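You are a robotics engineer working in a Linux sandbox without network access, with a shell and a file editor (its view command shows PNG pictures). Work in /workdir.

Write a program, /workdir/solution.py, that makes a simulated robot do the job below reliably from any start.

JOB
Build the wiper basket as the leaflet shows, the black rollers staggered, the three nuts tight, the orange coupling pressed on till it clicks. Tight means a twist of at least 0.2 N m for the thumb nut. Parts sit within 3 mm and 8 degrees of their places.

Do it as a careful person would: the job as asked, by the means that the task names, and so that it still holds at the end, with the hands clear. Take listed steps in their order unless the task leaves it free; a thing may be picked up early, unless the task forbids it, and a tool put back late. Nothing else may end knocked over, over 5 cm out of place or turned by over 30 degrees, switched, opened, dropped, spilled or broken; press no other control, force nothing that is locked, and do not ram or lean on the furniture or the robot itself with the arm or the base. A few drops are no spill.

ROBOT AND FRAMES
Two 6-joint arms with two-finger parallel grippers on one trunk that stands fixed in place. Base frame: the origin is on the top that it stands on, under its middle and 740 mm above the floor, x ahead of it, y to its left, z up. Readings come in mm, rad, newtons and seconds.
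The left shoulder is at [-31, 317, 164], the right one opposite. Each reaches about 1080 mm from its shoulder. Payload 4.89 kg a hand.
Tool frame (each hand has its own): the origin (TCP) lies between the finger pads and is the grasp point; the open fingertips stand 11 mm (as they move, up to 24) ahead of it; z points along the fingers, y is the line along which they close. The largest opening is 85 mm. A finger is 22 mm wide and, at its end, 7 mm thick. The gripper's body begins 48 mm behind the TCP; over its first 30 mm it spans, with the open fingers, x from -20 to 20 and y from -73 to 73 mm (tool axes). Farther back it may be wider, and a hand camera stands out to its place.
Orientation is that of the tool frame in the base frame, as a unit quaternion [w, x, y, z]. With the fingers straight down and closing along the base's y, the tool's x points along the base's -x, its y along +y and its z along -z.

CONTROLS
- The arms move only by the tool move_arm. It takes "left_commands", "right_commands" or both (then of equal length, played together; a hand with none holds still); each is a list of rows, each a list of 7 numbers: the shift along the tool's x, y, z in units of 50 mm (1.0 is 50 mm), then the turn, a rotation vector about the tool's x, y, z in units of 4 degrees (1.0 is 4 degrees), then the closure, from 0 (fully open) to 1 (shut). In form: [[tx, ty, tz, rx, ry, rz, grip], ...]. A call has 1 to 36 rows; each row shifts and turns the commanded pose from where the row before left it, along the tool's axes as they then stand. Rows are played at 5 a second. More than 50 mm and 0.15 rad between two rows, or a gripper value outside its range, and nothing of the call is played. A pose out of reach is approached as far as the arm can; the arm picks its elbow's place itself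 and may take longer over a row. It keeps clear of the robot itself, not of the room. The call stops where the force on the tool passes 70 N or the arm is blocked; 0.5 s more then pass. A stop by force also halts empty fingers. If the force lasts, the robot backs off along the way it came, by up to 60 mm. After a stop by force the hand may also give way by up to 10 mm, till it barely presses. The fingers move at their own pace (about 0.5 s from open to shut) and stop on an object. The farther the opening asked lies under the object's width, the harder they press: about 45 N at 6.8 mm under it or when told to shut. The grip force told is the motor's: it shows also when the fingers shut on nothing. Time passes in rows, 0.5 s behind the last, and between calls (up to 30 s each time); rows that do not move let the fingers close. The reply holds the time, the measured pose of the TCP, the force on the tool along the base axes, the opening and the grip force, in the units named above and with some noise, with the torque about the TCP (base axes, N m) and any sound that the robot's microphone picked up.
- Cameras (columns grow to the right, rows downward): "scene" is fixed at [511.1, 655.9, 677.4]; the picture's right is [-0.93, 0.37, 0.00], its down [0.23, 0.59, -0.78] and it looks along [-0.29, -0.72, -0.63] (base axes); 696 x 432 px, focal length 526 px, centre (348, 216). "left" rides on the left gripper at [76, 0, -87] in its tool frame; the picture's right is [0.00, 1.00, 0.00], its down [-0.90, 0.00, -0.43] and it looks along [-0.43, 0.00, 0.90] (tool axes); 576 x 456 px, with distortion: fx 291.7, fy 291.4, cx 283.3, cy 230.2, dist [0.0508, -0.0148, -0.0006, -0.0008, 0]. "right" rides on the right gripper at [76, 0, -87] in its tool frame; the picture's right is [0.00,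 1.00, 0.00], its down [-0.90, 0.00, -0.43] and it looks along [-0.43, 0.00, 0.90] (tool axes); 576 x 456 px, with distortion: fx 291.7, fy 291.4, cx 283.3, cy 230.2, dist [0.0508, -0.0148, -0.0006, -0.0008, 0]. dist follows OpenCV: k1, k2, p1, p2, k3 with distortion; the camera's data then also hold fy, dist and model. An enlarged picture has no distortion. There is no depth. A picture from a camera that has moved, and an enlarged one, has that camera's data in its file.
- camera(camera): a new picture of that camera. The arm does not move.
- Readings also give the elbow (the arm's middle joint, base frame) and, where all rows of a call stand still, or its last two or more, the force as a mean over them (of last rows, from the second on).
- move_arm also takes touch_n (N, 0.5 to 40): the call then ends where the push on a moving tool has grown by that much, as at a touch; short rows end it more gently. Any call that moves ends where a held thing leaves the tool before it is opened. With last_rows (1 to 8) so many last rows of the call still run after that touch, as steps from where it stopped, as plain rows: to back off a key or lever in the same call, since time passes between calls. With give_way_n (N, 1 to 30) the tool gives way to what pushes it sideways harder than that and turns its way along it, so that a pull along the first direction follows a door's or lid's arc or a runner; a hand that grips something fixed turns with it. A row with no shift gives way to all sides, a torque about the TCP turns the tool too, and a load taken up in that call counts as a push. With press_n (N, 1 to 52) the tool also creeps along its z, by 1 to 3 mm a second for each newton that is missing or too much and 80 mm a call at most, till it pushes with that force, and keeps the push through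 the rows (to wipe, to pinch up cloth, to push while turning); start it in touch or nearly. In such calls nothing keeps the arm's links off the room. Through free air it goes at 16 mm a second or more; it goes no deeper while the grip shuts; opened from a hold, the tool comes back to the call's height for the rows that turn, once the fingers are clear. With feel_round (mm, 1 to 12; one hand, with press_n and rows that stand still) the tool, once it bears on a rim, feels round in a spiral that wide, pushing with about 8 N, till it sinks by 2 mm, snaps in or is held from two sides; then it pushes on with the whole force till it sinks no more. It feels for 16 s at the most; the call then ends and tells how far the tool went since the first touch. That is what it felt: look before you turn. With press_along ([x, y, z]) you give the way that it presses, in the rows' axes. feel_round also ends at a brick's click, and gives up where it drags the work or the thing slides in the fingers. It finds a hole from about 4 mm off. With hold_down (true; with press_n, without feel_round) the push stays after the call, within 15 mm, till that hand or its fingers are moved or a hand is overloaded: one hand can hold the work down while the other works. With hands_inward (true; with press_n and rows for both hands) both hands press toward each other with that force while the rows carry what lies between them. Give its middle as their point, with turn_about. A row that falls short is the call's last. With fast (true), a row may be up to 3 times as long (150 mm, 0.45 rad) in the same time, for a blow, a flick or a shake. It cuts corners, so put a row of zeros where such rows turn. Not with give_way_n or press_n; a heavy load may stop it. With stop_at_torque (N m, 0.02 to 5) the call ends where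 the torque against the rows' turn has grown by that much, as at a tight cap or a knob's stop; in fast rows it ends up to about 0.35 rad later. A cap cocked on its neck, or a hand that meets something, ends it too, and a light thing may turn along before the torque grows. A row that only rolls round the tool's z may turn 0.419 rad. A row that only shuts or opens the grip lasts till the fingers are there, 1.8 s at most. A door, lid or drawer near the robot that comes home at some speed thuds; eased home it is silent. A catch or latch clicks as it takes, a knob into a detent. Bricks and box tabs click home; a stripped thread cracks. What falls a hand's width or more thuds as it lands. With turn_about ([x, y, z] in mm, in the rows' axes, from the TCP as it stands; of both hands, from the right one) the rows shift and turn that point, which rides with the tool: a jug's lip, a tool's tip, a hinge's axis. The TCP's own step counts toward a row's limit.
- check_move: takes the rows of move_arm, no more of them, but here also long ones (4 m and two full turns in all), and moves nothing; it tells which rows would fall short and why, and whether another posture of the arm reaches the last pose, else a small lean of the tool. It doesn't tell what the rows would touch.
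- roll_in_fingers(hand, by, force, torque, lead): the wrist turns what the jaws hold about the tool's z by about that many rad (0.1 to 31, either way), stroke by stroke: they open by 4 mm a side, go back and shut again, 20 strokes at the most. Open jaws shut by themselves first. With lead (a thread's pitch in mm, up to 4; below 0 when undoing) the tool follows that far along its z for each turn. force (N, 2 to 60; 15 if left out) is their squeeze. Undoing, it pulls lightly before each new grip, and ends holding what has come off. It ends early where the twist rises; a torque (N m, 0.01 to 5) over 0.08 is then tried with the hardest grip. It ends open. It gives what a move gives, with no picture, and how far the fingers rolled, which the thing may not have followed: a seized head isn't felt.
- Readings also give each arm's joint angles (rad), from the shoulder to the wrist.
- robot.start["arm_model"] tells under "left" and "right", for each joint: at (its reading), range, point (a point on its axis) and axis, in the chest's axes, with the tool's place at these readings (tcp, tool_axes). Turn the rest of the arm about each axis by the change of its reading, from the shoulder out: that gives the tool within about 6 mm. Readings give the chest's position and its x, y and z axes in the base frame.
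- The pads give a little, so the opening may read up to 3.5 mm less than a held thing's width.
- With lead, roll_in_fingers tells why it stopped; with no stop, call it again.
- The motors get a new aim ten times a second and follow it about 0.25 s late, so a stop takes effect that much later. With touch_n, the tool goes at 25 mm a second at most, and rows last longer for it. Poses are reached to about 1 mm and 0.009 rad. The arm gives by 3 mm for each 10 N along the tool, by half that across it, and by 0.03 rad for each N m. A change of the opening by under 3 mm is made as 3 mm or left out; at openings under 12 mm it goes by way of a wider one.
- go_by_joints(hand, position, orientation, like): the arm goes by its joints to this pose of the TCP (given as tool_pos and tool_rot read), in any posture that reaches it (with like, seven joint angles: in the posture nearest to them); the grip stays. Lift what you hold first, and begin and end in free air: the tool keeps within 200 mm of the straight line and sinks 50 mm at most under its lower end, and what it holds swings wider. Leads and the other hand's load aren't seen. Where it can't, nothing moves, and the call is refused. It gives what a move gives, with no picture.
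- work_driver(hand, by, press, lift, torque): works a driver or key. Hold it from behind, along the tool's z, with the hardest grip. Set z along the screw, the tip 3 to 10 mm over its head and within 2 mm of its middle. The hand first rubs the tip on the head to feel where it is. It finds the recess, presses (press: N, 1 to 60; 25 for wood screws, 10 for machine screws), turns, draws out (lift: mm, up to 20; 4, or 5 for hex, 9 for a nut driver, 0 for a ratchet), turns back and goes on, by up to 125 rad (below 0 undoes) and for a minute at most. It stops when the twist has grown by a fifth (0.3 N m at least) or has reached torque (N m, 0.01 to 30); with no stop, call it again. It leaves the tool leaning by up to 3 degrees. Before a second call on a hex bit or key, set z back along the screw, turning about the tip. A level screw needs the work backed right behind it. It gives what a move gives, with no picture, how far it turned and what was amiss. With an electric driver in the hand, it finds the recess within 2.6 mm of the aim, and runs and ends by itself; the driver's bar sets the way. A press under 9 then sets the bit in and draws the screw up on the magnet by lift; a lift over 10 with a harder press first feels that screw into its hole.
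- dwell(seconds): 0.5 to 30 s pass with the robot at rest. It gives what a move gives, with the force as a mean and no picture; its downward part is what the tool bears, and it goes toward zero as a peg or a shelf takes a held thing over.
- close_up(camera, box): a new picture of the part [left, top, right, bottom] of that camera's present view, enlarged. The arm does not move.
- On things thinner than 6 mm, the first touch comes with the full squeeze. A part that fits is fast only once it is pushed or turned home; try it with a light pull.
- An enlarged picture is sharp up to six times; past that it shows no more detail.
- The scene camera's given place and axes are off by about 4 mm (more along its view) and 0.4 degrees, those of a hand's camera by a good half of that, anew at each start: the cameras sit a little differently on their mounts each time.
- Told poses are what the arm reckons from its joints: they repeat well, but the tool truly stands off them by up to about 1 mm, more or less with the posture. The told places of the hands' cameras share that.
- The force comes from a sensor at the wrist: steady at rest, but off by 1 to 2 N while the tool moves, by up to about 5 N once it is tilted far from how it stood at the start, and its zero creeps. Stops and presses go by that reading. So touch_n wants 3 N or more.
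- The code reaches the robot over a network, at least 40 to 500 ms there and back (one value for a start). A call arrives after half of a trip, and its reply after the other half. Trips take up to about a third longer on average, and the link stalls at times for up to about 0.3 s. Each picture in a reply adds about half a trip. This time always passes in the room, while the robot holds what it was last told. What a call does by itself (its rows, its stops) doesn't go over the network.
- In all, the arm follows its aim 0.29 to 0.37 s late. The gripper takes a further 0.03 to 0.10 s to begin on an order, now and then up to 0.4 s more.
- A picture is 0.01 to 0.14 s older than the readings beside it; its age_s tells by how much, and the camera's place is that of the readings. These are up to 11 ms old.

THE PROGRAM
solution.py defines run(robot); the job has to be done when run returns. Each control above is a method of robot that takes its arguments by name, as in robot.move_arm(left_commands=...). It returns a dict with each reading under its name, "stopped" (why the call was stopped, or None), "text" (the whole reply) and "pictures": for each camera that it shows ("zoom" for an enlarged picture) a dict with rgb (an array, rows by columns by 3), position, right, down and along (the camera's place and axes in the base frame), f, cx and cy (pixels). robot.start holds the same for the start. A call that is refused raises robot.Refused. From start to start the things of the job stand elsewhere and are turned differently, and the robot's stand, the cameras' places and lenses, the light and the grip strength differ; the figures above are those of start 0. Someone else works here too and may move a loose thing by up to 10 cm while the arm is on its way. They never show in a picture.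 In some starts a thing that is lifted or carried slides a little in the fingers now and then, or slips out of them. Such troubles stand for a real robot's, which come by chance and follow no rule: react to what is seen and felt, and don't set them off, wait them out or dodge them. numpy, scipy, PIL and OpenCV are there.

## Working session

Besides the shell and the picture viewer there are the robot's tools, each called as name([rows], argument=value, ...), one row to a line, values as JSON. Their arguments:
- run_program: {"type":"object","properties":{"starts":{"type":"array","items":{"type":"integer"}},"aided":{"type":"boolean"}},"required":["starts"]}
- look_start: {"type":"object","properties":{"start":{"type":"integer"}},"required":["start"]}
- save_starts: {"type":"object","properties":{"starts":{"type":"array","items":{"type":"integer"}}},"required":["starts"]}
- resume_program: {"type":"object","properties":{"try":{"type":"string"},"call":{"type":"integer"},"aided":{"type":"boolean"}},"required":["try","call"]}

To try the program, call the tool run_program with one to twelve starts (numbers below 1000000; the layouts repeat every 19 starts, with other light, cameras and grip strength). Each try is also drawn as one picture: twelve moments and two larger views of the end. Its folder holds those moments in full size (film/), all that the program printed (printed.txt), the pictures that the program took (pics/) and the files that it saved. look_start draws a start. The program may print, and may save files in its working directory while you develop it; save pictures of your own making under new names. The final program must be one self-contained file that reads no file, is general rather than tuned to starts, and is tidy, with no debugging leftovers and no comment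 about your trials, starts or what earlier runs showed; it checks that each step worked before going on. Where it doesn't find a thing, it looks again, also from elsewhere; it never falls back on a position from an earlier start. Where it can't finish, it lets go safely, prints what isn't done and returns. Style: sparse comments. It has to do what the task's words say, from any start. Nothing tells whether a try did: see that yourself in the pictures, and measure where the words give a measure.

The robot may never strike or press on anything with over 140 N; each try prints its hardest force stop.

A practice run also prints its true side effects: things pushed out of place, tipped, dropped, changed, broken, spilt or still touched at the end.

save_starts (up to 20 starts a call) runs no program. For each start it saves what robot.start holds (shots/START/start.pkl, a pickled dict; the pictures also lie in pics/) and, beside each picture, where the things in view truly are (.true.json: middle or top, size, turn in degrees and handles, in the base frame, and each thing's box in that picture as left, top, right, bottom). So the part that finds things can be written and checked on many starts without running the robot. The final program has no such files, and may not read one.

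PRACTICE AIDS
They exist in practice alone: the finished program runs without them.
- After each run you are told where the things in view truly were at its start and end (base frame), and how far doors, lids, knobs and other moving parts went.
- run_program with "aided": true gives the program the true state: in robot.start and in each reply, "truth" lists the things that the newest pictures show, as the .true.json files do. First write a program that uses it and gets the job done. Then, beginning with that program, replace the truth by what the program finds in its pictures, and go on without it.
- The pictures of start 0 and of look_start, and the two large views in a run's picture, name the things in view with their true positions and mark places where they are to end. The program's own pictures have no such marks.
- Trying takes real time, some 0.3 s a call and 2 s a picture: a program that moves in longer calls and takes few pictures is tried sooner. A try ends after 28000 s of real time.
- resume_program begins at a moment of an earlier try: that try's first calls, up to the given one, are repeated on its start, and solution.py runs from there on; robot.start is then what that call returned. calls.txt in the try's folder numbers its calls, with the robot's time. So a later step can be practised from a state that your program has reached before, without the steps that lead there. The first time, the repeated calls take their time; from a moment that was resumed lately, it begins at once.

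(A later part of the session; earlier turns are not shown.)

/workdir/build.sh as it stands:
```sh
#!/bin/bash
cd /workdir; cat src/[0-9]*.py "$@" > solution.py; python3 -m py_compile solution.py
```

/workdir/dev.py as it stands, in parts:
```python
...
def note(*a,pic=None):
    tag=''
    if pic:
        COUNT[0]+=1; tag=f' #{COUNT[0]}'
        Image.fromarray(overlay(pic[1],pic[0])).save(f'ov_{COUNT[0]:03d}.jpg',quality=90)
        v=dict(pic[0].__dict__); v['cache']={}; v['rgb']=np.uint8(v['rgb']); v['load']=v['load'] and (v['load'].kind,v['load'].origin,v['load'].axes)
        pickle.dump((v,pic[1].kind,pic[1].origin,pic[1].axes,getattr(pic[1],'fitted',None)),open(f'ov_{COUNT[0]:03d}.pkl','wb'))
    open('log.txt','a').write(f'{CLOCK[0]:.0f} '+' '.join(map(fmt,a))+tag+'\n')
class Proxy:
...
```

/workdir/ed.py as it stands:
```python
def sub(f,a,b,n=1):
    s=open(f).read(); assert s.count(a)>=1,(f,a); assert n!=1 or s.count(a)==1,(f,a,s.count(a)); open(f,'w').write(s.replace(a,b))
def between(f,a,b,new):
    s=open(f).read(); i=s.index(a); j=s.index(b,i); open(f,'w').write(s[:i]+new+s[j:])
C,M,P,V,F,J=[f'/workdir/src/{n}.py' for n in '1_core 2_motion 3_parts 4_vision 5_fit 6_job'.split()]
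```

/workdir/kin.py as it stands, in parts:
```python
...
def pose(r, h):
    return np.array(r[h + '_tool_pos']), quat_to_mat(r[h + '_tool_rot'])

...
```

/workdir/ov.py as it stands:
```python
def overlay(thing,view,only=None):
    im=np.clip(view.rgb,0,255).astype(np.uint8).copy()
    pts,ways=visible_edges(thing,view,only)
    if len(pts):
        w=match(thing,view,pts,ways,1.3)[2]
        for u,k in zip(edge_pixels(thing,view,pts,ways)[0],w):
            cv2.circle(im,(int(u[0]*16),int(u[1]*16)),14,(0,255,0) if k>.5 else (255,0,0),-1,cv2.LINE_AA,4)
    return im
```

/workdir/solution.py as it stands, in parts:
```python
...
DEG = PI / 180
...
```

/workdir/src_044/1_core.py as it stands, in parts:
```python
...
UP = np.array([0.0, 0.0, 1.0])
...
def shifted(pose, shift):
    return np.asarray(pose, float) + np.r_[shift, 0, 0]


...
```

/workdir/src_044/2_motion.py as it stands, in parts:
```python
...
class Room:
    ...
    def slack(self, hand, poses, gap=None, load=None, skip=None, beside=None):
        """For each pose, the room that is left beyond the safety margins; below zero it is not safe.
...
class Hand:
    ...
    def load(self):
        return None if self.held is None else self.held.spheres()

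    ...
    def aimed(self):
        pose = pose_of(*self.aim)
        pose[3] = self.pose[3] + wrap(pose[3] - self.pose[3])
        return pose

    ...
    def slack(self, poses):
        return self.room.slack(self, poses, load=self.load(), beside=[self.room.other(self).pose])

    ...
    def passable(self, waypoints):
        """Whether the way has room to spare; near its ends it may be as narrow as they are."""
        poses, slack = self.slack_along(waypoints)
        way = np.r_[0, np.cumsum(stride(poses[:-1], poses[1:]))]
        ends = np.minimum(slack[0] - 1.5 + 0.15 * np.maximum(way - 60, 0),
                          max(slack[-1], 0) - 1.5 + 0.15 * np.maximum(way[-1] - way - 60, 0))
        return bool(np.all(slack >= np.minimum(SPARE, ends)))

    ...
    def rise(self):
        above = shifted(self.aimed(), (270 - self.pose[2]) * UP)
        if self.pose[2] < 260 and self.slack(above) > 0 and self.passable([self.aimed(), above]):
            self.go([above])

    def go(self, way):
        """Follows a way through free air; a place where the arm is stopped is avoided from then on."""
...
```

View /workdir/runs/044_start236/film.png

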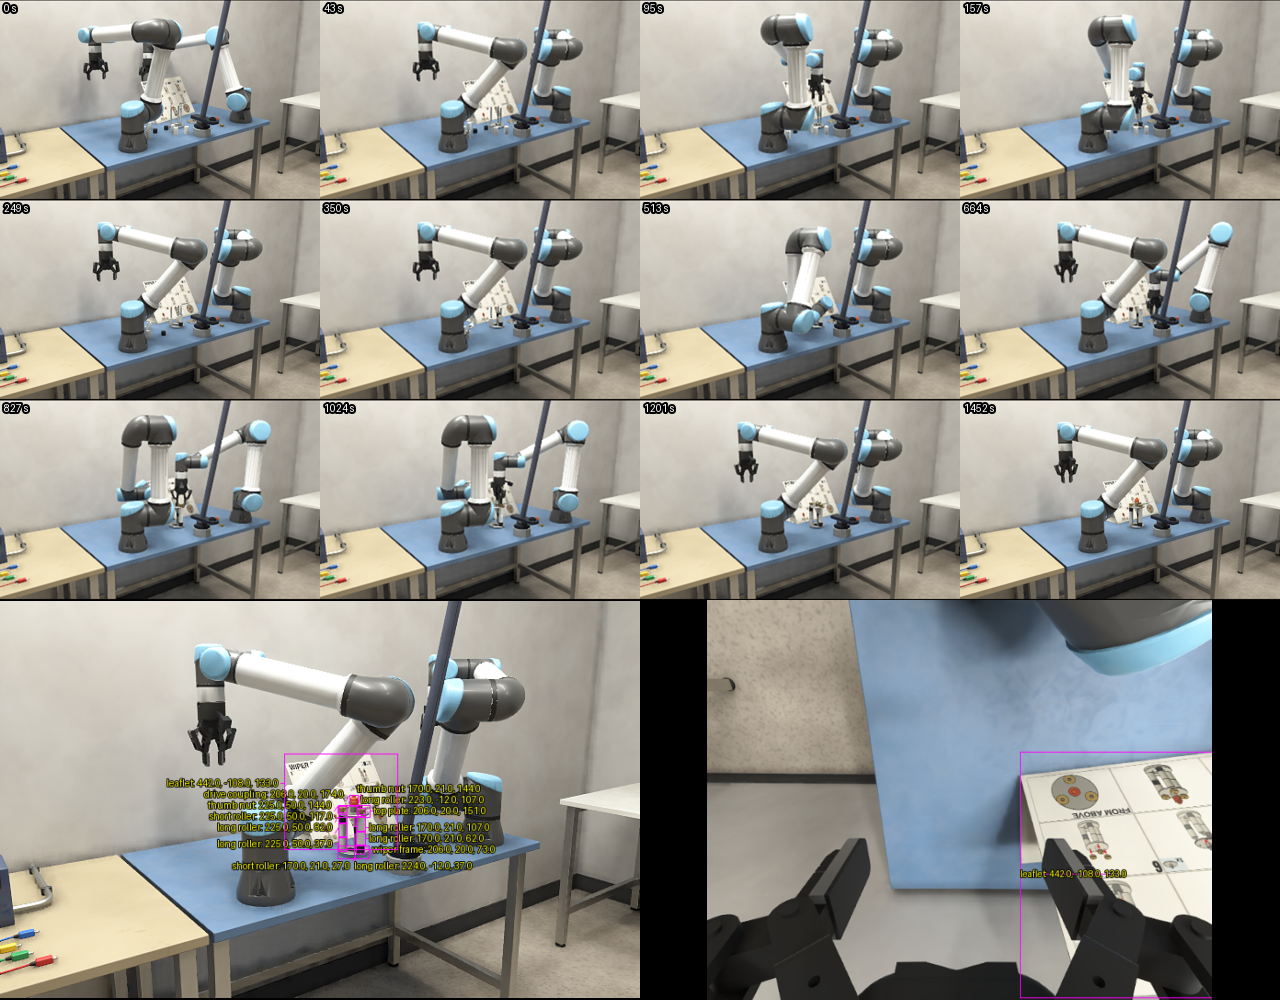

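```bash
cd /workdir; ls runs/044_start236 runs/044_start236/film; ls runs/044_start236/pics | grep -v json | tr '\n' ' '; grep -v "move_arm$\|close_up$\|camera$" runs/044_start236/calls.txt | head
```

```text
runs/044_start236:
calls.txt
film
film.png
pics
printed.txt
solution.py

runs/044_start236/film:
00_0s.png
01_43s.png
02_95s.png
03_157s.png
04_249s.png
05_350s.png
06_513s.png
07_664s.png
08_827s.png
09_1024s.png
10_1201s.png
11_1452s.png
000_left.png 000_right.png 000_scene.png 004_scene.png 007_left.png 010_left.png 015_right.png 018_right.png 023_zoom.png 026_zoom.png 028_zoom.png 031_zoom.png 035_zoom.png 038_zoom.png 040_zoom.png 043_zoom.png 047_zoom.png 055_zoom.png 056_zoom.png 066_zoom.png 069_zoom.png 077_zoom.png 078_zoom.png 084_zoom.png 088_zoom.png 095_zoom.png 096_zoom.png 102_zoom.png 105_zoom.png 114_zoom.png 115_zoom.png 125_zoom.png 128_zoom.png 133_zoom.png 135_scene.png 137_left.png 139_left.png 143_right.png 145_right.png 151_zoom.png 158_zoom.png 159_zoom.png 165_zoom.png 168_zoom.png 178_zoom.png 181_scene.png 183_left.png 185_left.png 189_right.png 191_right.png 196_zoom.png 207_zoom.png 208_zoom.png 213_zoom.png 216_zoom.png 225_zoom.png 226_zoom.png 233_zoom.png 236_zoom.png 238_zoom.png 247_zoom.png 254_zoom.png 264_zoom.png 266_scene.png 268_left.png 270_left.png 273_right.png 275_right.png 280_zoom.png 287_zoom.png 288_zoom.png 297_zoom.png 300_zoom.png 309_zoom.png 310_zoom.png 316_zoom.png 320_zoom.png 328_zoom.png 329_zoom.png 337_zoom.png 340_zoom.png 348_zoom.png 349_zoom.png 356_zoom.png 358_zoom.png 366_zoom.png 412_zoom.png 415_zoom.png 421_zoom.png 430_zoom.png 437_zoom.png 438_zoom.png 448_zoom.png 451_zoom.png 456_zoom.png 498_zoom.png 501_zoom.png 508_zoom.png 515_zoom.png 523_zoom.png 524_zoom.png 532_zoom.png 537_zoom.png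 544_zoom.png 594_zoom.png 597_zoom.png 603_zoom.png 604_zoom.png 605_zoom.png 613_zoom.png 615_zoom.png 630_zoom.png 
```

```bash
cd /workdir; python3 - <<'E'
from PIL import Image, ImageDraw
import glob
fs=sorted(glob.glob('runs/044_start236/film/*.png')); print(Image.open(fs[0]).size)
W,H=Image.open(fs[0]).size
S=Image.new('RGB',(4*400,3*340))
for i,f in enumerate(fs):
    im=Image.open(f).crop((int(W*.38),int(H*.3),int(W*.38)+int(W*.3),int(H*.3)+int(W*.3*.85))).resize((400,340),Image.LANCZOS)
    ImageDraw.Draw(im).text((3,3),f.split('/')[-1],fill='red'); S.paste(im,(i%4*400,i//4*340))
S.save('view/a.png')
fs=sorted(glob.glob('runs/044_start236/pics/*scene.png'))
S=Image.new('RGB',(3*500,2*400))
for i,f in enumerate(fs):
    im=Image.open(f).crop((250,130,650,432)).resize((500,378),Image.LANCZOS)
    ImageDraw.Draw(im).text((3,3),f.split('/')[-1],fill='red'); S.paste(im,(i%3*500,i//3*400))
S.save('view/b.png')
E
```

```text
(640, 400)
```

View /workdir/view/a.png

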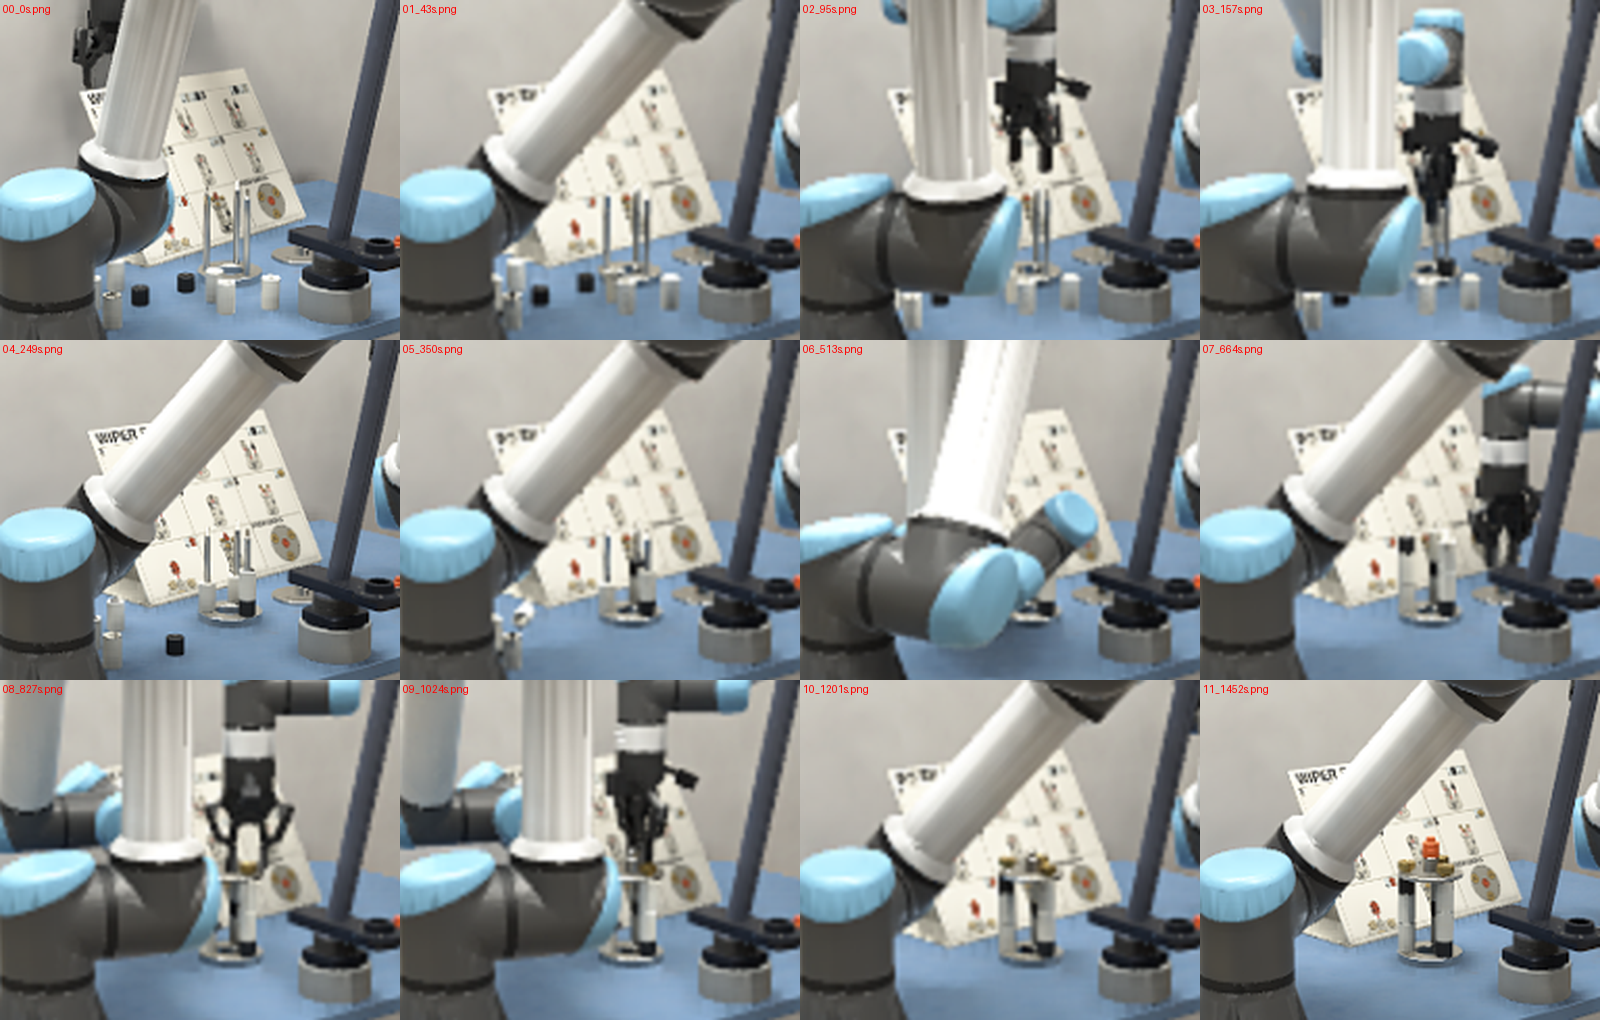

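View /workdir/view/b.png

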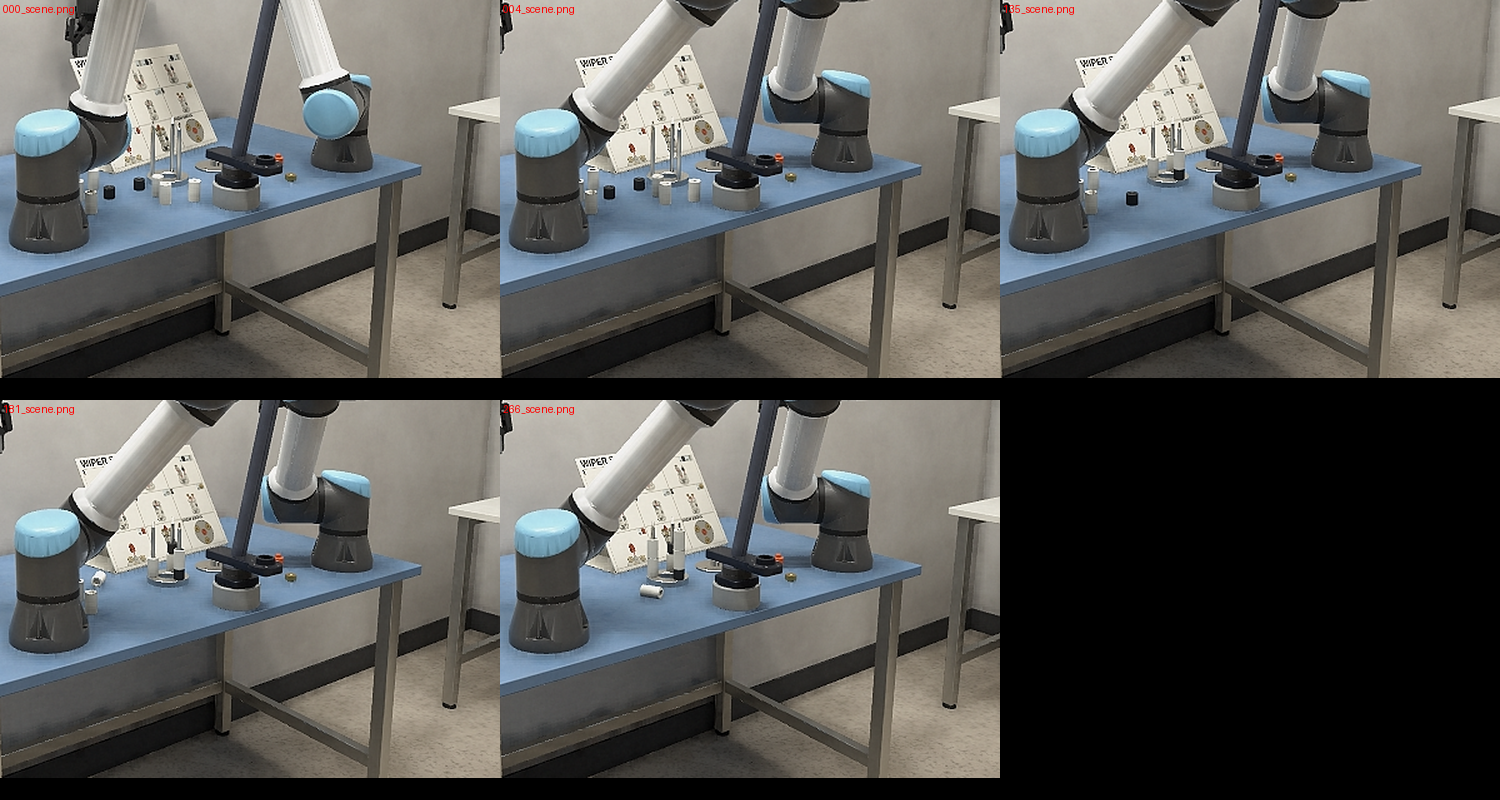

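save_starts(starts=[236,217,226])

```text
shots/236: start.pkl, pics/000_scene.true.json, pics/000_right.true.json, pics/000_left.true.json
start 217: the simulator could not run this start; take another
shots/226: start.pkl, pics/000_scene.true.json, pics/000_right.true.json, pics/000_left.true.json
```

```bash
cd /workdir; head -8 runs/044_start236/calls.txt; python3 - <<'E'
import pickle,glob,json,numpy as np,os
for d in sorted(glob.glob('shots/*'),key=lambda p:int(p.split('/')[-1])):
    s=pickle.load(open(d+'/start.pkl','rb')); n=int(d.split('/')[-1])
    lf=None
    for f in glob.glob(d+'/**/*.true.json',recursive=True):
        t=json.load(open(f)); t=t if isinstance(t,list) else t.get('things',[])
        for x in t:
            if x.get('name')=='leaflet': lf=x
    print(n,n%19,np.round(s['left_tool_pos']),np.round(s['right_tool_pos']),np.round(s['left_tool_rot'],1),lf and (lf.get('centre') or lf.get('middle'),lf.get('yaw')))
E
```

```text
1 2.4 s move_arm
2 6.8 s move_arm
3 7.0 s camera
4 12.9 s move_arm
5 13.1 s camera
6 19.4 s move_arm
7 19.6 s camera
8 24.9 s move_arm
0 0 [385. -48. 299.] [ 507. -547.  306.] [ 0.  0.  1. -0.] None
1 1 [378. 480. 358.] [387.  33. 354.] [0. 0. 1. 0.] ([473.0, -106.0, 133.0], -92.0)
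2 2 [441. 434. 284.] [558. -56. 273.] [-0.  0.  1.  0.] ([452.0, 27.0, 133.0], -90.0)
3 3 [531. 180. 361.] [ 554. -280.  273.] [0. 0. 1. 0.] None
4 4 [559.  43. 340.] [ 521. -426.  330.] [0. 0. 1. 0.] None
5 5 [419. 486. 335.] [474.  19. 268.] [0. 0. 1. 0.] ([481.0, 37.0, 133.0], -80.0)
6 6 [528. 379. 327.] [467. -88. 361.] [0. 0. 1. 0.] ([436.0, -70.0, 133.0], -91.0)
7 7 [551. 370. 287.] [466. -92. 352.] [0. 0. 1. 0.] ([496.0, -36.0, 133.0], -87.0)
8 8 [568. 562. 363.] [388.   4. 362.] [0. 0. 1. 0.] ([459.0, -95.0, 133.0], -78.0)
9 9 [405. 465. 322.] [474. -12. 288.] [ 0. -0.  1.  0.] ([482.0, 49.0, 133.0], -84.0)
10 10 [573. 169. 292.] [ 620. -401.  347.] [0. 0. 1. 0.] None
11 11 [556.  77. 358.] [ 592. -497.  272.] [0. 0. 1. 0.] None
12 12 [498. 479. 315.] [387.  28. 333.] [0. 0. 1. 0.] ([454.0, 12.0, 133.0], -83.0)
13 13 [388. -22. 344.] [ 396. -500.  309.] [0. 0. 1. 0.] None
14 14 [302. 776. 348.] [388.  18. 347.] [0. 0. 1. 0.] ([476.0, 96.0, 133.0], -94.0)
15 15 [535. 605. 318.] [474.   1. 297.] [0. 0. 1. 0.] ([457.0, 124.0, 133.0], -85.0)
16 16 [503. 522. 320.] [559. -46. 292.] [ 0. -0.  1.  0.] ([506.0, 36.0, 133.0], -87.0)
17 17 [370. 550. 365.] [385.  51. 337.] [0. 0. 1. 0.] ([436.0, 71.0, 133.0], -91.0)
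18 18 [459. 322. 314.] [554. -83. 352.] [0. 0. 1. 0.] ([489.0, -95.0, 133.0], -90.0)
100 5 [466. 524. 295.] [384.  58. 308.] [ 0. -0.  1.  0.] ([481.0, 37.0, 133.0], -80.0)
101 6 [536. 495. 283.] [561. -28. 332.] [0. 0. 1. 0.] ([436.0, -70.0, 133.0], -91.0)
102 7 [465. 314. 276.] [466. -93. 278.] [0. 0. 1. 0.] ([496.0, -36.0, 133.0], -87.0)
103 8 [456. 395. 256.] [561.  -4. 312.] [0. 0. 1. 0.] ([459.0, -95.0, 133.0], -78.0)
104 9 [438. 527. 323.] [386.  42. 352.] [0. 0. 1. 0.] ([482.0, 49.0, 133.0], -84.0)
105 10 [540. 152. 306.] [ 494. -416.  277.] [0. 0. 1. 0.] None
106 11 [553.  94. 338.] [ 515. -333.  271.] [0. 0. 1. 0.] None
107 12 [447. 596. 338.] [561. -18. 266.] [0. 0. 1. 0.] ([454.0, 12.0, 133.0], -83.0)
108 13 [384. -60. 280.] [ 522. -585.  257.] [0. 0. 1. 0.] None
109 14 [470. 637. 277.] [561.  10. 304.] [0. 0. 1. 0.] ([476.0, 96.0, 133.0], -94.0)
110 15 [307. 780. 362.] [385.  50. 324.] [0. 0. 1. 0.] ([457.0, 124.0, 133.0], -85.0)
111 16 [554. 577. 302.] [475.   9. 299.] [ 0. -0.  1.  0.] ([506.0, 36.0, 133.0], -87.0)
112 17 [410. 522. 260.] [474.  31. 288.] [0. 0. 1. 0.] ([436.0, 71.0, 133.0], -91.0)
113 18 [458. 390. 282.] [474. -22. 282.] [0. 0. 1. 0.] ([489.0, -95.0, 133.0], -90.0)
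114 0 [387. -38. 342.] [ 569. -569.  263.] [ 0.  0.  1. -0.] None
115 1 [528. 506. 301.] [470.  63. 282.] [ 0. -0.  1.  0.] ([473.0, -106.0, 133.0], -92.0)
116 2 [473. 524. 347.] [557. -63. 359.] [0. 0. 1. 0.] ([452.0, 27.0, 133.0], -90.0)
117 3 [533. 174. 283.] [ 624. -353.  283.] [0. 0. 1. 0.] None
118 4 [602. 117. 280.] [ 512. -427.  288.] [-0. -0.  1.  0.] None
119 5 [457. 547. 301.] [471.  58. 279.] [0. 0. 1. 0.] ([481.0, 37.0, 133.0], -80.0)
120 6 [498. 346. 356.] [560. -42. 255.] [ 0. -0.  1.  0.] ([436.0, -70.0, 133.0], -91.0)
121 7 [507. 385. 326.] [474. -20. 291.] [0. 0. 1. 0.] ([496.0, -36.0, 133.0], -87.0)
122 8 [514. 458. 269.] [387.  32. 340.] [ 0.  0.  1. -0.] ([459.0, -95.0, 133.0], -78.0)
123 9 [495. 513. 285.] [474. -19. 293.] [0. 0. 1. 0.] ([482.0, 49.0, 133.0], -84.0)
124 10 [552. 103. 256.] [ 486. -279.  342.] [0. 0. 1. 0.] None
125 11 [554.  90. 359.] [ 590. -342.  360.] [0. 0. 1. 0.] None
126 12 [489. 605. 359.] [475.  13. 322.] [0. 0. 1. 0.] ([454.0, 12.0, 133.0], -83.0)
127 13 [471. -60. 256.] [ 420. -520.  332.] [0. 0. 1. 0.] None
128 14 [537. 562. 322.] [386.  42. 325.] [0. 0. 1. 0.] ([476.0, 96.0, 133.0], -94.0)
129 15 [418. 642. 327.] [468.  76. 274.] [0. 0. 1. 0.] ([457.0, 124.0, 133.0], -85.0)
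130 16 [559. 484. 326.] [560. -38. 340.] [ 0. -0.  1. -0.] ([506.0, 36.0, 133.0], -87.0)
131 17 [368. 474. 319.] [388.  12. 347.] [0. 0. 1. 0.] ([436.0, 71.0, 133.0], -91.0)
132 18 [510. 411. 286.] [555. -87. 327.] [-0.  0.  1.  0.] ([489.0, -95.0, 133.0], -90.0)
133 0 [474. -13. 285.] [ 297. -761.  320.] [0. 0. 1. 0.] None
134 1 [394. 471. 347.] [560. -34. 281.] [0. 0. 1. 0.] ([473.0, -106.0, 133.0], -92.0)
135 2 [434. 463. 361.] [561. -17. 263.] [ 0. -0.  1. -0.] ([452.0, 27.0, 133.0], -90.0)
136 3 [622. 316. 300.] [ 596. -243.  289.] [0. 0. 1. 0.] None
137 4 [552.  94. 259.] [ 577. -426.  257.] [-0.  0.  1.  0.] None
138 5 [491. 630. 304.] [467.  87. 264.] [0. 0. 1. 0.] ([481.0, 37.0, 133.0], -80.0)
139 6 [452. 398. 345.] [558. -58. 291.] [0. 0. 1. 0.] ([436.0, -70.0, 133.0], -91.0)
226 17 [466. 525. 338.] [475.  15. 300.] [0. 0. 1. 0.] ([436.0, 71.0, 133.0], -91.0)
236 8 [459. 434. 317.] [562.  -2. 264.] [0. 0. 1. 0.] ([459.0, -95.0, 133.0], -78.0)
```

```bash
cd /workdir; python3 - <<'E'
from ed import *
between(M,"    def rise(self):","    def go(self, way):",'''    def rise(self):
        """Goes straight up: over the leaflet's top while its place is unknown, later where there is room."""
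        blind = self.room.leaflet is None
        above = shifted(self.aimed(), ((self.parking[2] if blind else 270) - self.pose[2]) * UP)
        if above[2] > self.pose[2] + 10 and (blind or self.slack(above) > 0 and self.passable([self.aimed(), above])):
            self.go([above])

''')
import glob,json,numpy as np
calls={int(l.split()[0]):l.split()[1] for l in open('runs/044_start226/calls.txt') if l[0].isdigit()}
for f in sorted(glob.glob('runs/044_start226/pics/*.json')):
    n=int(f.split('/')[-1][:3])
    if n>470:
        j=json.load(open(f)); print(f.split('/')[-1][:-5],np.round(j['position']),np.round(j['along'],2),end=' | ')
print(); print(len(calls))
E
tail -150 runs/044_start226/calls.txt | awk '{printf "%s:%s%s ", $1,$2,($4=="move_arm"?"":substr($4,1,3))}'
```

```text
471_zoom [  42. -194.  194.] [-0.09  0.03 -1.  ] | 481_zoom [ 72.  10. 357.] [ 0.4   0.14 -0.9 ] | 483_scene [-353. -400.  858.] [ 0.46  0.55 -0.7 ] | 486_left [174.  26. 416.] [-0.    0.51 -0.86] | 488_left [151.  11. 449.] [-0. -0. -1.] | 491_right [175. -26. 420.] [ 0.   -0.51 -0.86] | 493_right [151. -11. 451.] [-0.  0. -1.] | 497_zoom [ -71. -187.  105.] [ 0.45 -0.77 -0.44] | 519_zoom [130. -40. 352.] [ 0.07  0.43 -0.9 ] | 521_scene [-353. -400.  858.] [ 0.46  0.55 -0.7 ] | 523_left [168.  32. 416.] [ 0.2   0.47 -0.86] | 525_left [188.   8. 450.] [-0.01 -0.   -1.  ] | 528_right [168. -31. 418.] [ 0.2  -0.47 -0.86] | 530_right [186.  -7. 449.] [-0.  0. -1.] | 533_zoom [ 198. -128.  108.] [ 0.45  0.77 -0.45] | 542_zoom [317.  30. 170.] [-0.33 -0.27 -0.9 ] | 549_zoom [ 99. 131. 284.] [ 0.26 -0.34 -0.9 ] | 550_zoom [ 99. 131. 284.] [ 0.26 -0.34 -0.9 ] | 557_zoom [104. 128. 284.] [ 0.23 -0.33 -0.92] | 559_zoom [100. 132. 293.] [ 0.26 -0.34 -0.9 ] | 570_zoom [100. 132. 293.] [ 0.26 -0.34 -0.9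 ] | 608_zoom [100. 133. 292.] [ 0.25 -0.35 -0.9 ] | 612_zoom [ 205. -241.  188.] [ 0.23 -0.   -0.97] | 622_zoom [ 91.  37. 321.] [ 0.23 -0.   -0.97] | 623_zoom [ 91.  37. 321.] [ 0.23 -0.   -0.97] | 624_zoom [ 91.  37. 321.] [ 0.23 -0.   -0.97] | 631_zoom [ 90.  38. 320.] [ 0.25  0.   -0.97] | 633_zoom [ 67.  39. 332.] [ 0.43 -0.   -0.9 ] | 645_zoom [ 68.  39. 328.] [ 0.43 -0.   -0.9 ] | 
589
440:1063.9cam 441:1068.1 442:1071.7 443:1078.1 444:1078.2clo 445:1079.8 446:1081.0 447:1082.1 448:1083.3 449:1086.5 450:1088.3 451:1089.4 452:1090.9 453:1092.8 454:1094.3 455:1096.2 456:1097.7 457:1099.2 458:1100.5 459:1101.9 460:1103.3 461:1104.7 462:1106.0 463:1113.5 464:1117.5 465:1117.6clo 466:1123.5 467:1123.6cam 468:1127.0 469:1127.1cam 470:1133.4 471:1133.5cam 472:1137.9 473:1142.0 474:1142.2cam 475:1148.4 476:1148.5cam 477:1153.7 478:1159.3 479:1159.4clo 480:1162.8 481:1166.1 482:1167.2 483:1168.6 484:1170.3 485:1176.1 486:1177.4 487:1182.6 488:1182.7clo 489:1184.3 490:1187.3 491:1188.6 492:1190.5 493:1196.3 494:1196.4clo 495:1196.8clo 496:1200.0 497:1203.1 498:1204.2 499:1208.6 500:1210.3 501:1213.9 502:1214.0clo 503:1217.9 504:1218.0clo 505:1222.0 506:1227.8 507:1229.4 508:1230.5 509:1231.7 510:1232.8 511:1233.9 512:1236.8 513:1240.0 514:1242.3 515:1242.4clo 516:1245.9 517:1247.0 518:1249.3 519:1250.9 520:1259.3 521:1261.8 522:1270.3 523:1272.8 524:1281.3 525:1283.8 526:1291.9 527:1294.5 528:1302.9 529:1305.4 530:1314.3 531:1316.7 532:1325.4 533:1327.8 534:1330.8 535:1333.3 536:1336.2 537:1338.7 538:1341.7 539:1344.2 540:1346.0 541:1347.3 542:1348.6 543:1349.8 544:1351.5 545:1353.2 546:1354.8 547:1356.1 548:1357.8 549:1360.2 550:1366.8 551:1366.9clo 552:1373.1 553:1374.4 554:1377.6 555:1377.7clo 556:1379.4 557:1380.5 558:1381.6 559:1382.8 560:1385.7 561:1387.0 562:1389.0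 563:1394.3 564:1394.5clo 565:1395.0clo 566:1397.2clo 567:1398.8 568:1400.0 569:1405.2 570:1406.3 571:1407.7 572:1409.2 573:1409.3clo 574:1413.2 575:1413.3clo 576:1417.3 577:1418.8 578:1419.9 579:1423.6 580:1425.1 581:1426.6 582:1428.2 583:1429.7 584:1431.2 585:1432.8 586:1434.5 587:1434.6clo 588:1438.3 589:1442.6 
```

View /workdir/runs/044_start226/film.png

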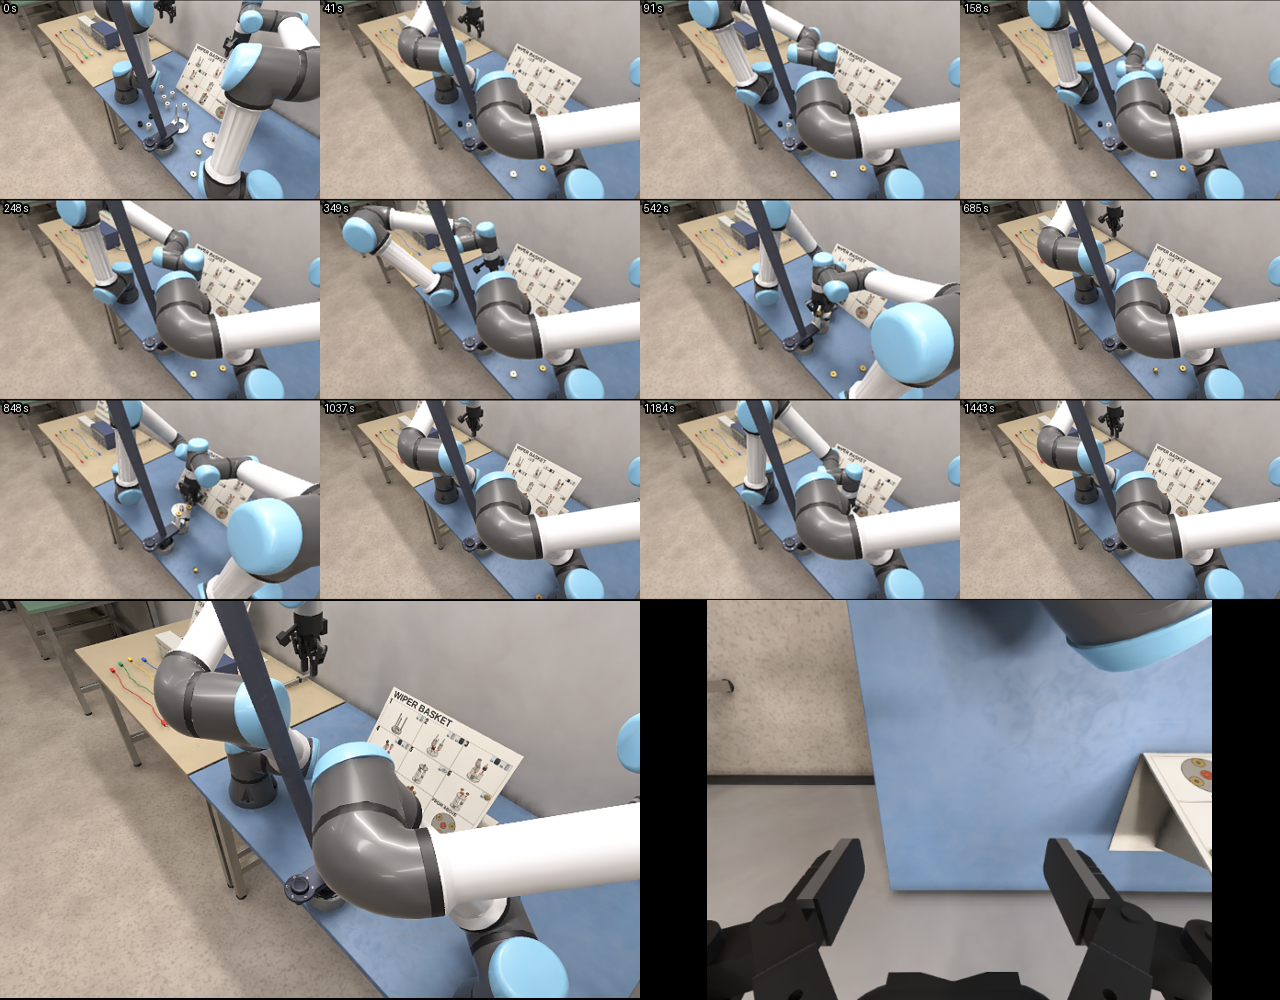

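```bash
cd /workdir; python3 - <<'E'
from PIL import Image, ImageDraw
import glob,numpy as np
for tag,pat in (('a',['runs/044_*']),('b',['runs/040_*','runs/042_*'])):
    ds=[d for p in pat for d in sorted(glob.glob(p)) if glob.glob(d+'/film/*.png')]
    cols=4 if tag=='a' else 5; w,h=(480,300) if tag=='a' else (400,250)
    S=Image.new('RGB',(cols*w,-(-len(ds)//cols)*h))
    for i,d in enumerate(ds):
        fs=sorted(glob.glob(d+'/film/*.png')); a,b=(np.array(Image.open(f).convert('L')) for f in (fs[0],fs[-1]))
        im=Image.fromarray(np.dstack([a,b,b])).crop((80,50,560,350)).resize((w,h),Image.LANCZOS)
        ImageDraw.Draw(im).text((3,3),d[5:],fill='yellow'); S.paste(im,(i%cols*w,i//cols*h))
    S.save(f'view/{tag}.png')
E
```

```text
(no output)
```

View /workdir/view/a.png

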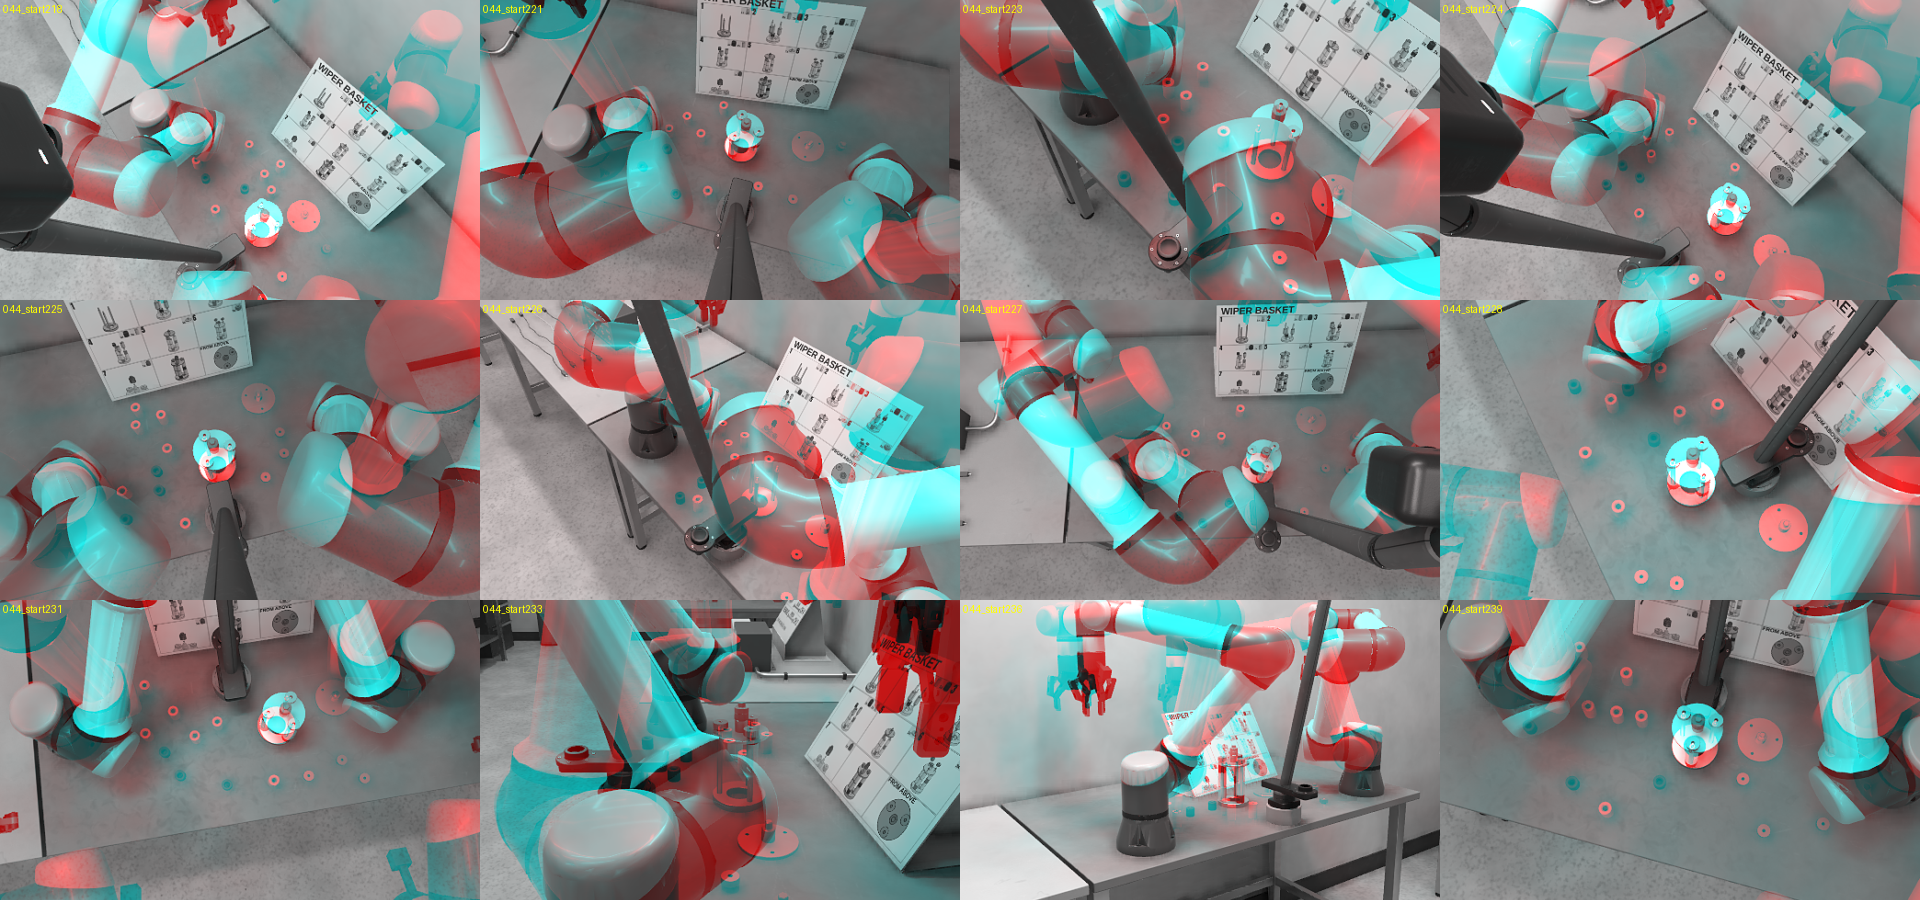

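View /workdir/view/b.png

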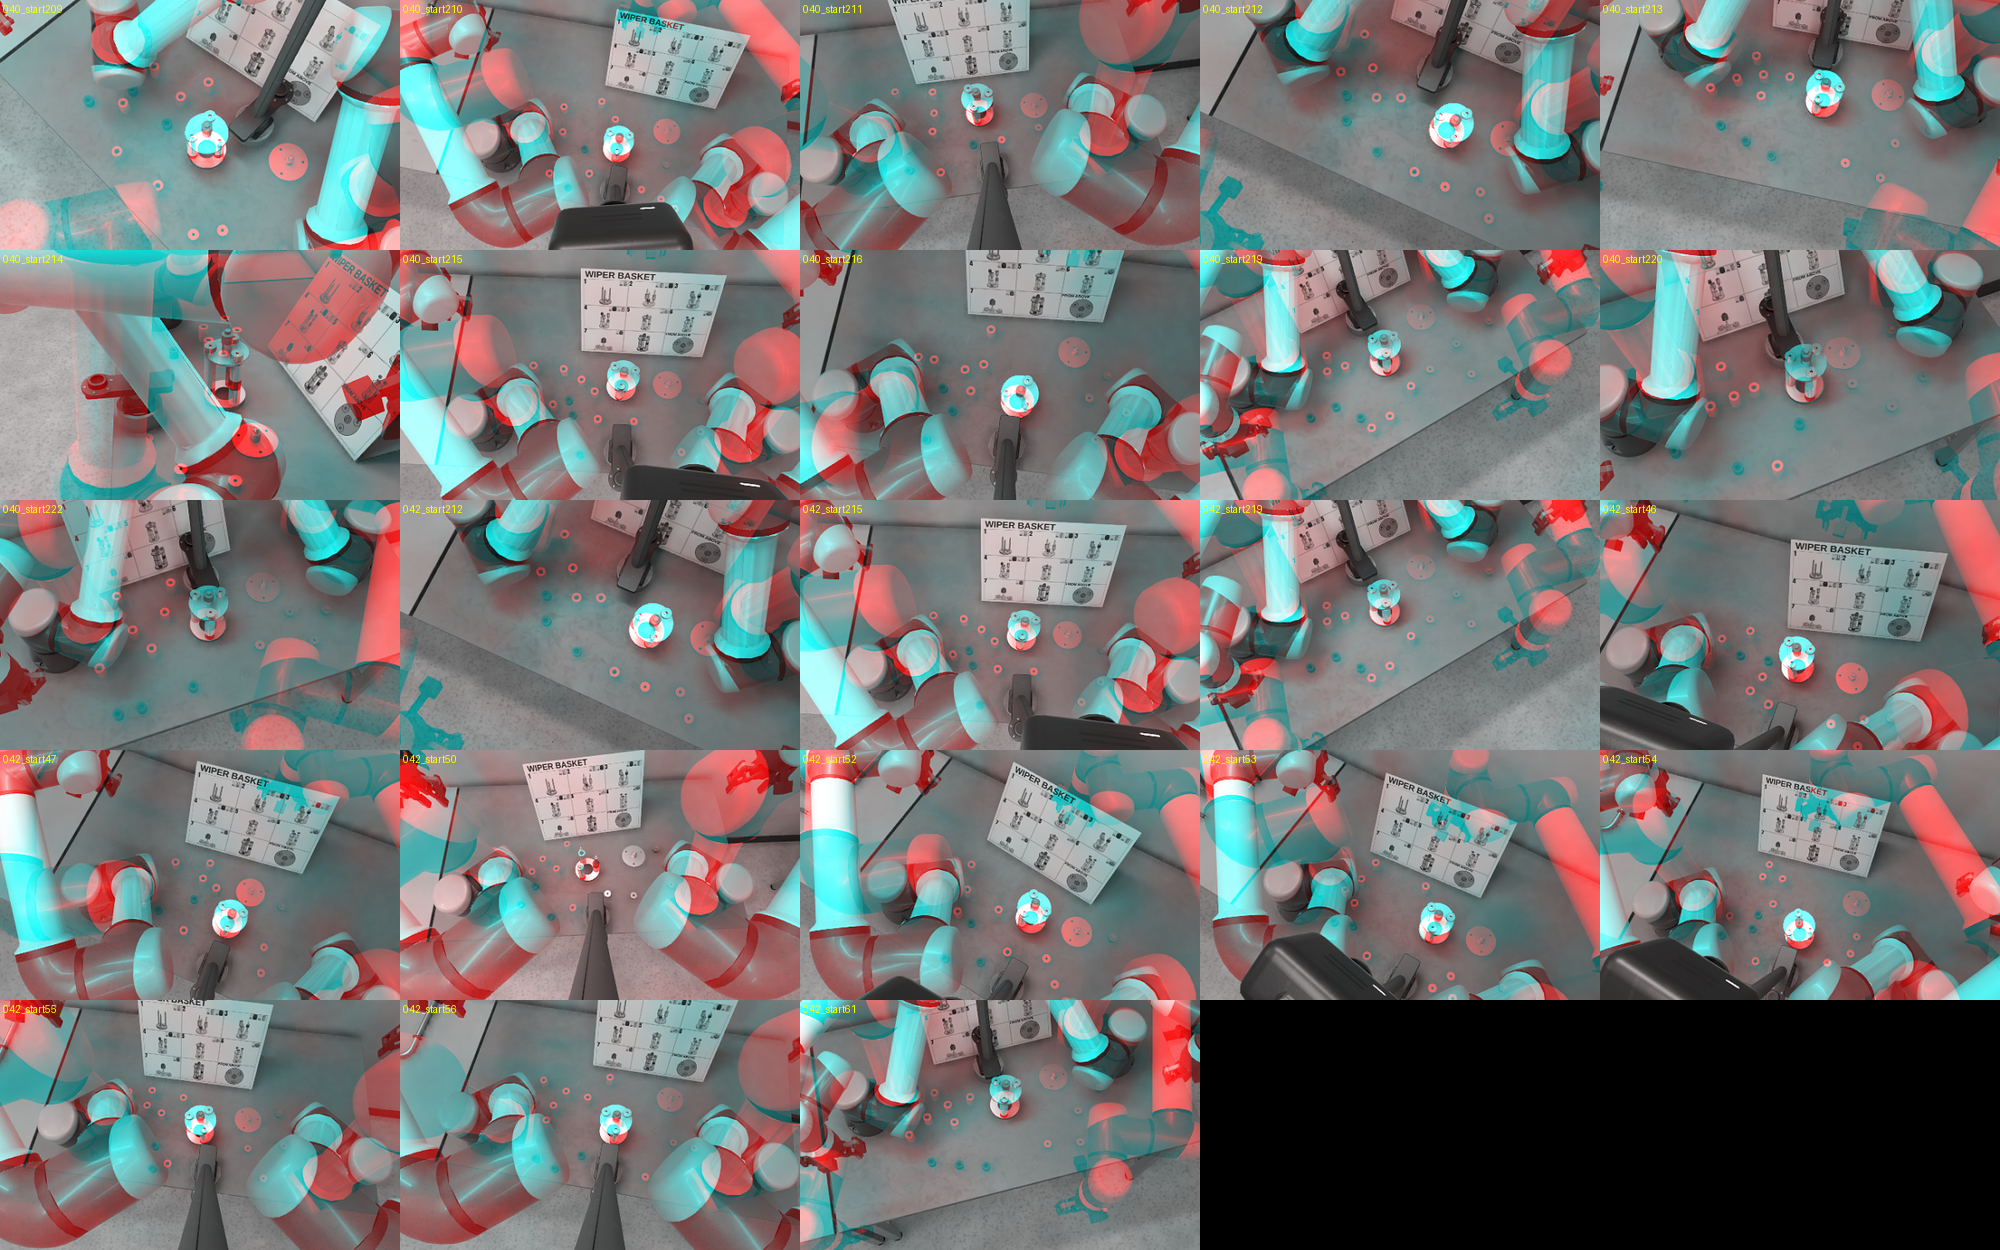

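```bash
cd /workdir; cp exp.py exp_skew.py; cat > exp.py <<'E'

print=lambda *a:None
_ck=checkpoint
def checkpoint(job):
    _ck(job)
    if job.basket and not job.lost: note('LEAF',job.room.leaflet[:2],job.room.leaflet[2]/DEG,len(job.room.things)); job.tries=99; raise RuntimeError('end')
_ga=Proxy.__getattr__
SEEN=set()
def ga(s,n):
    f=_ga(s,n)
    def g(**k):
        x=f(**k)
        for t in x.get('truth') or []:
            key=(tuple(t['centre']),t['yaw'])
            if t['name']=='leaflet' and key not in SEEN: SEEN.add(key); note('TRUTH',*key)
        if CALLS[0]<5 and n=='move_arm': note('AT',np.array(x['left_tool_pos']),np.array(x['right_tool_pos']))
        return x
    return g
Proxy.__getattr__=ga
E
./build.sh dev.py exp.py
```

```text
(no output)
```

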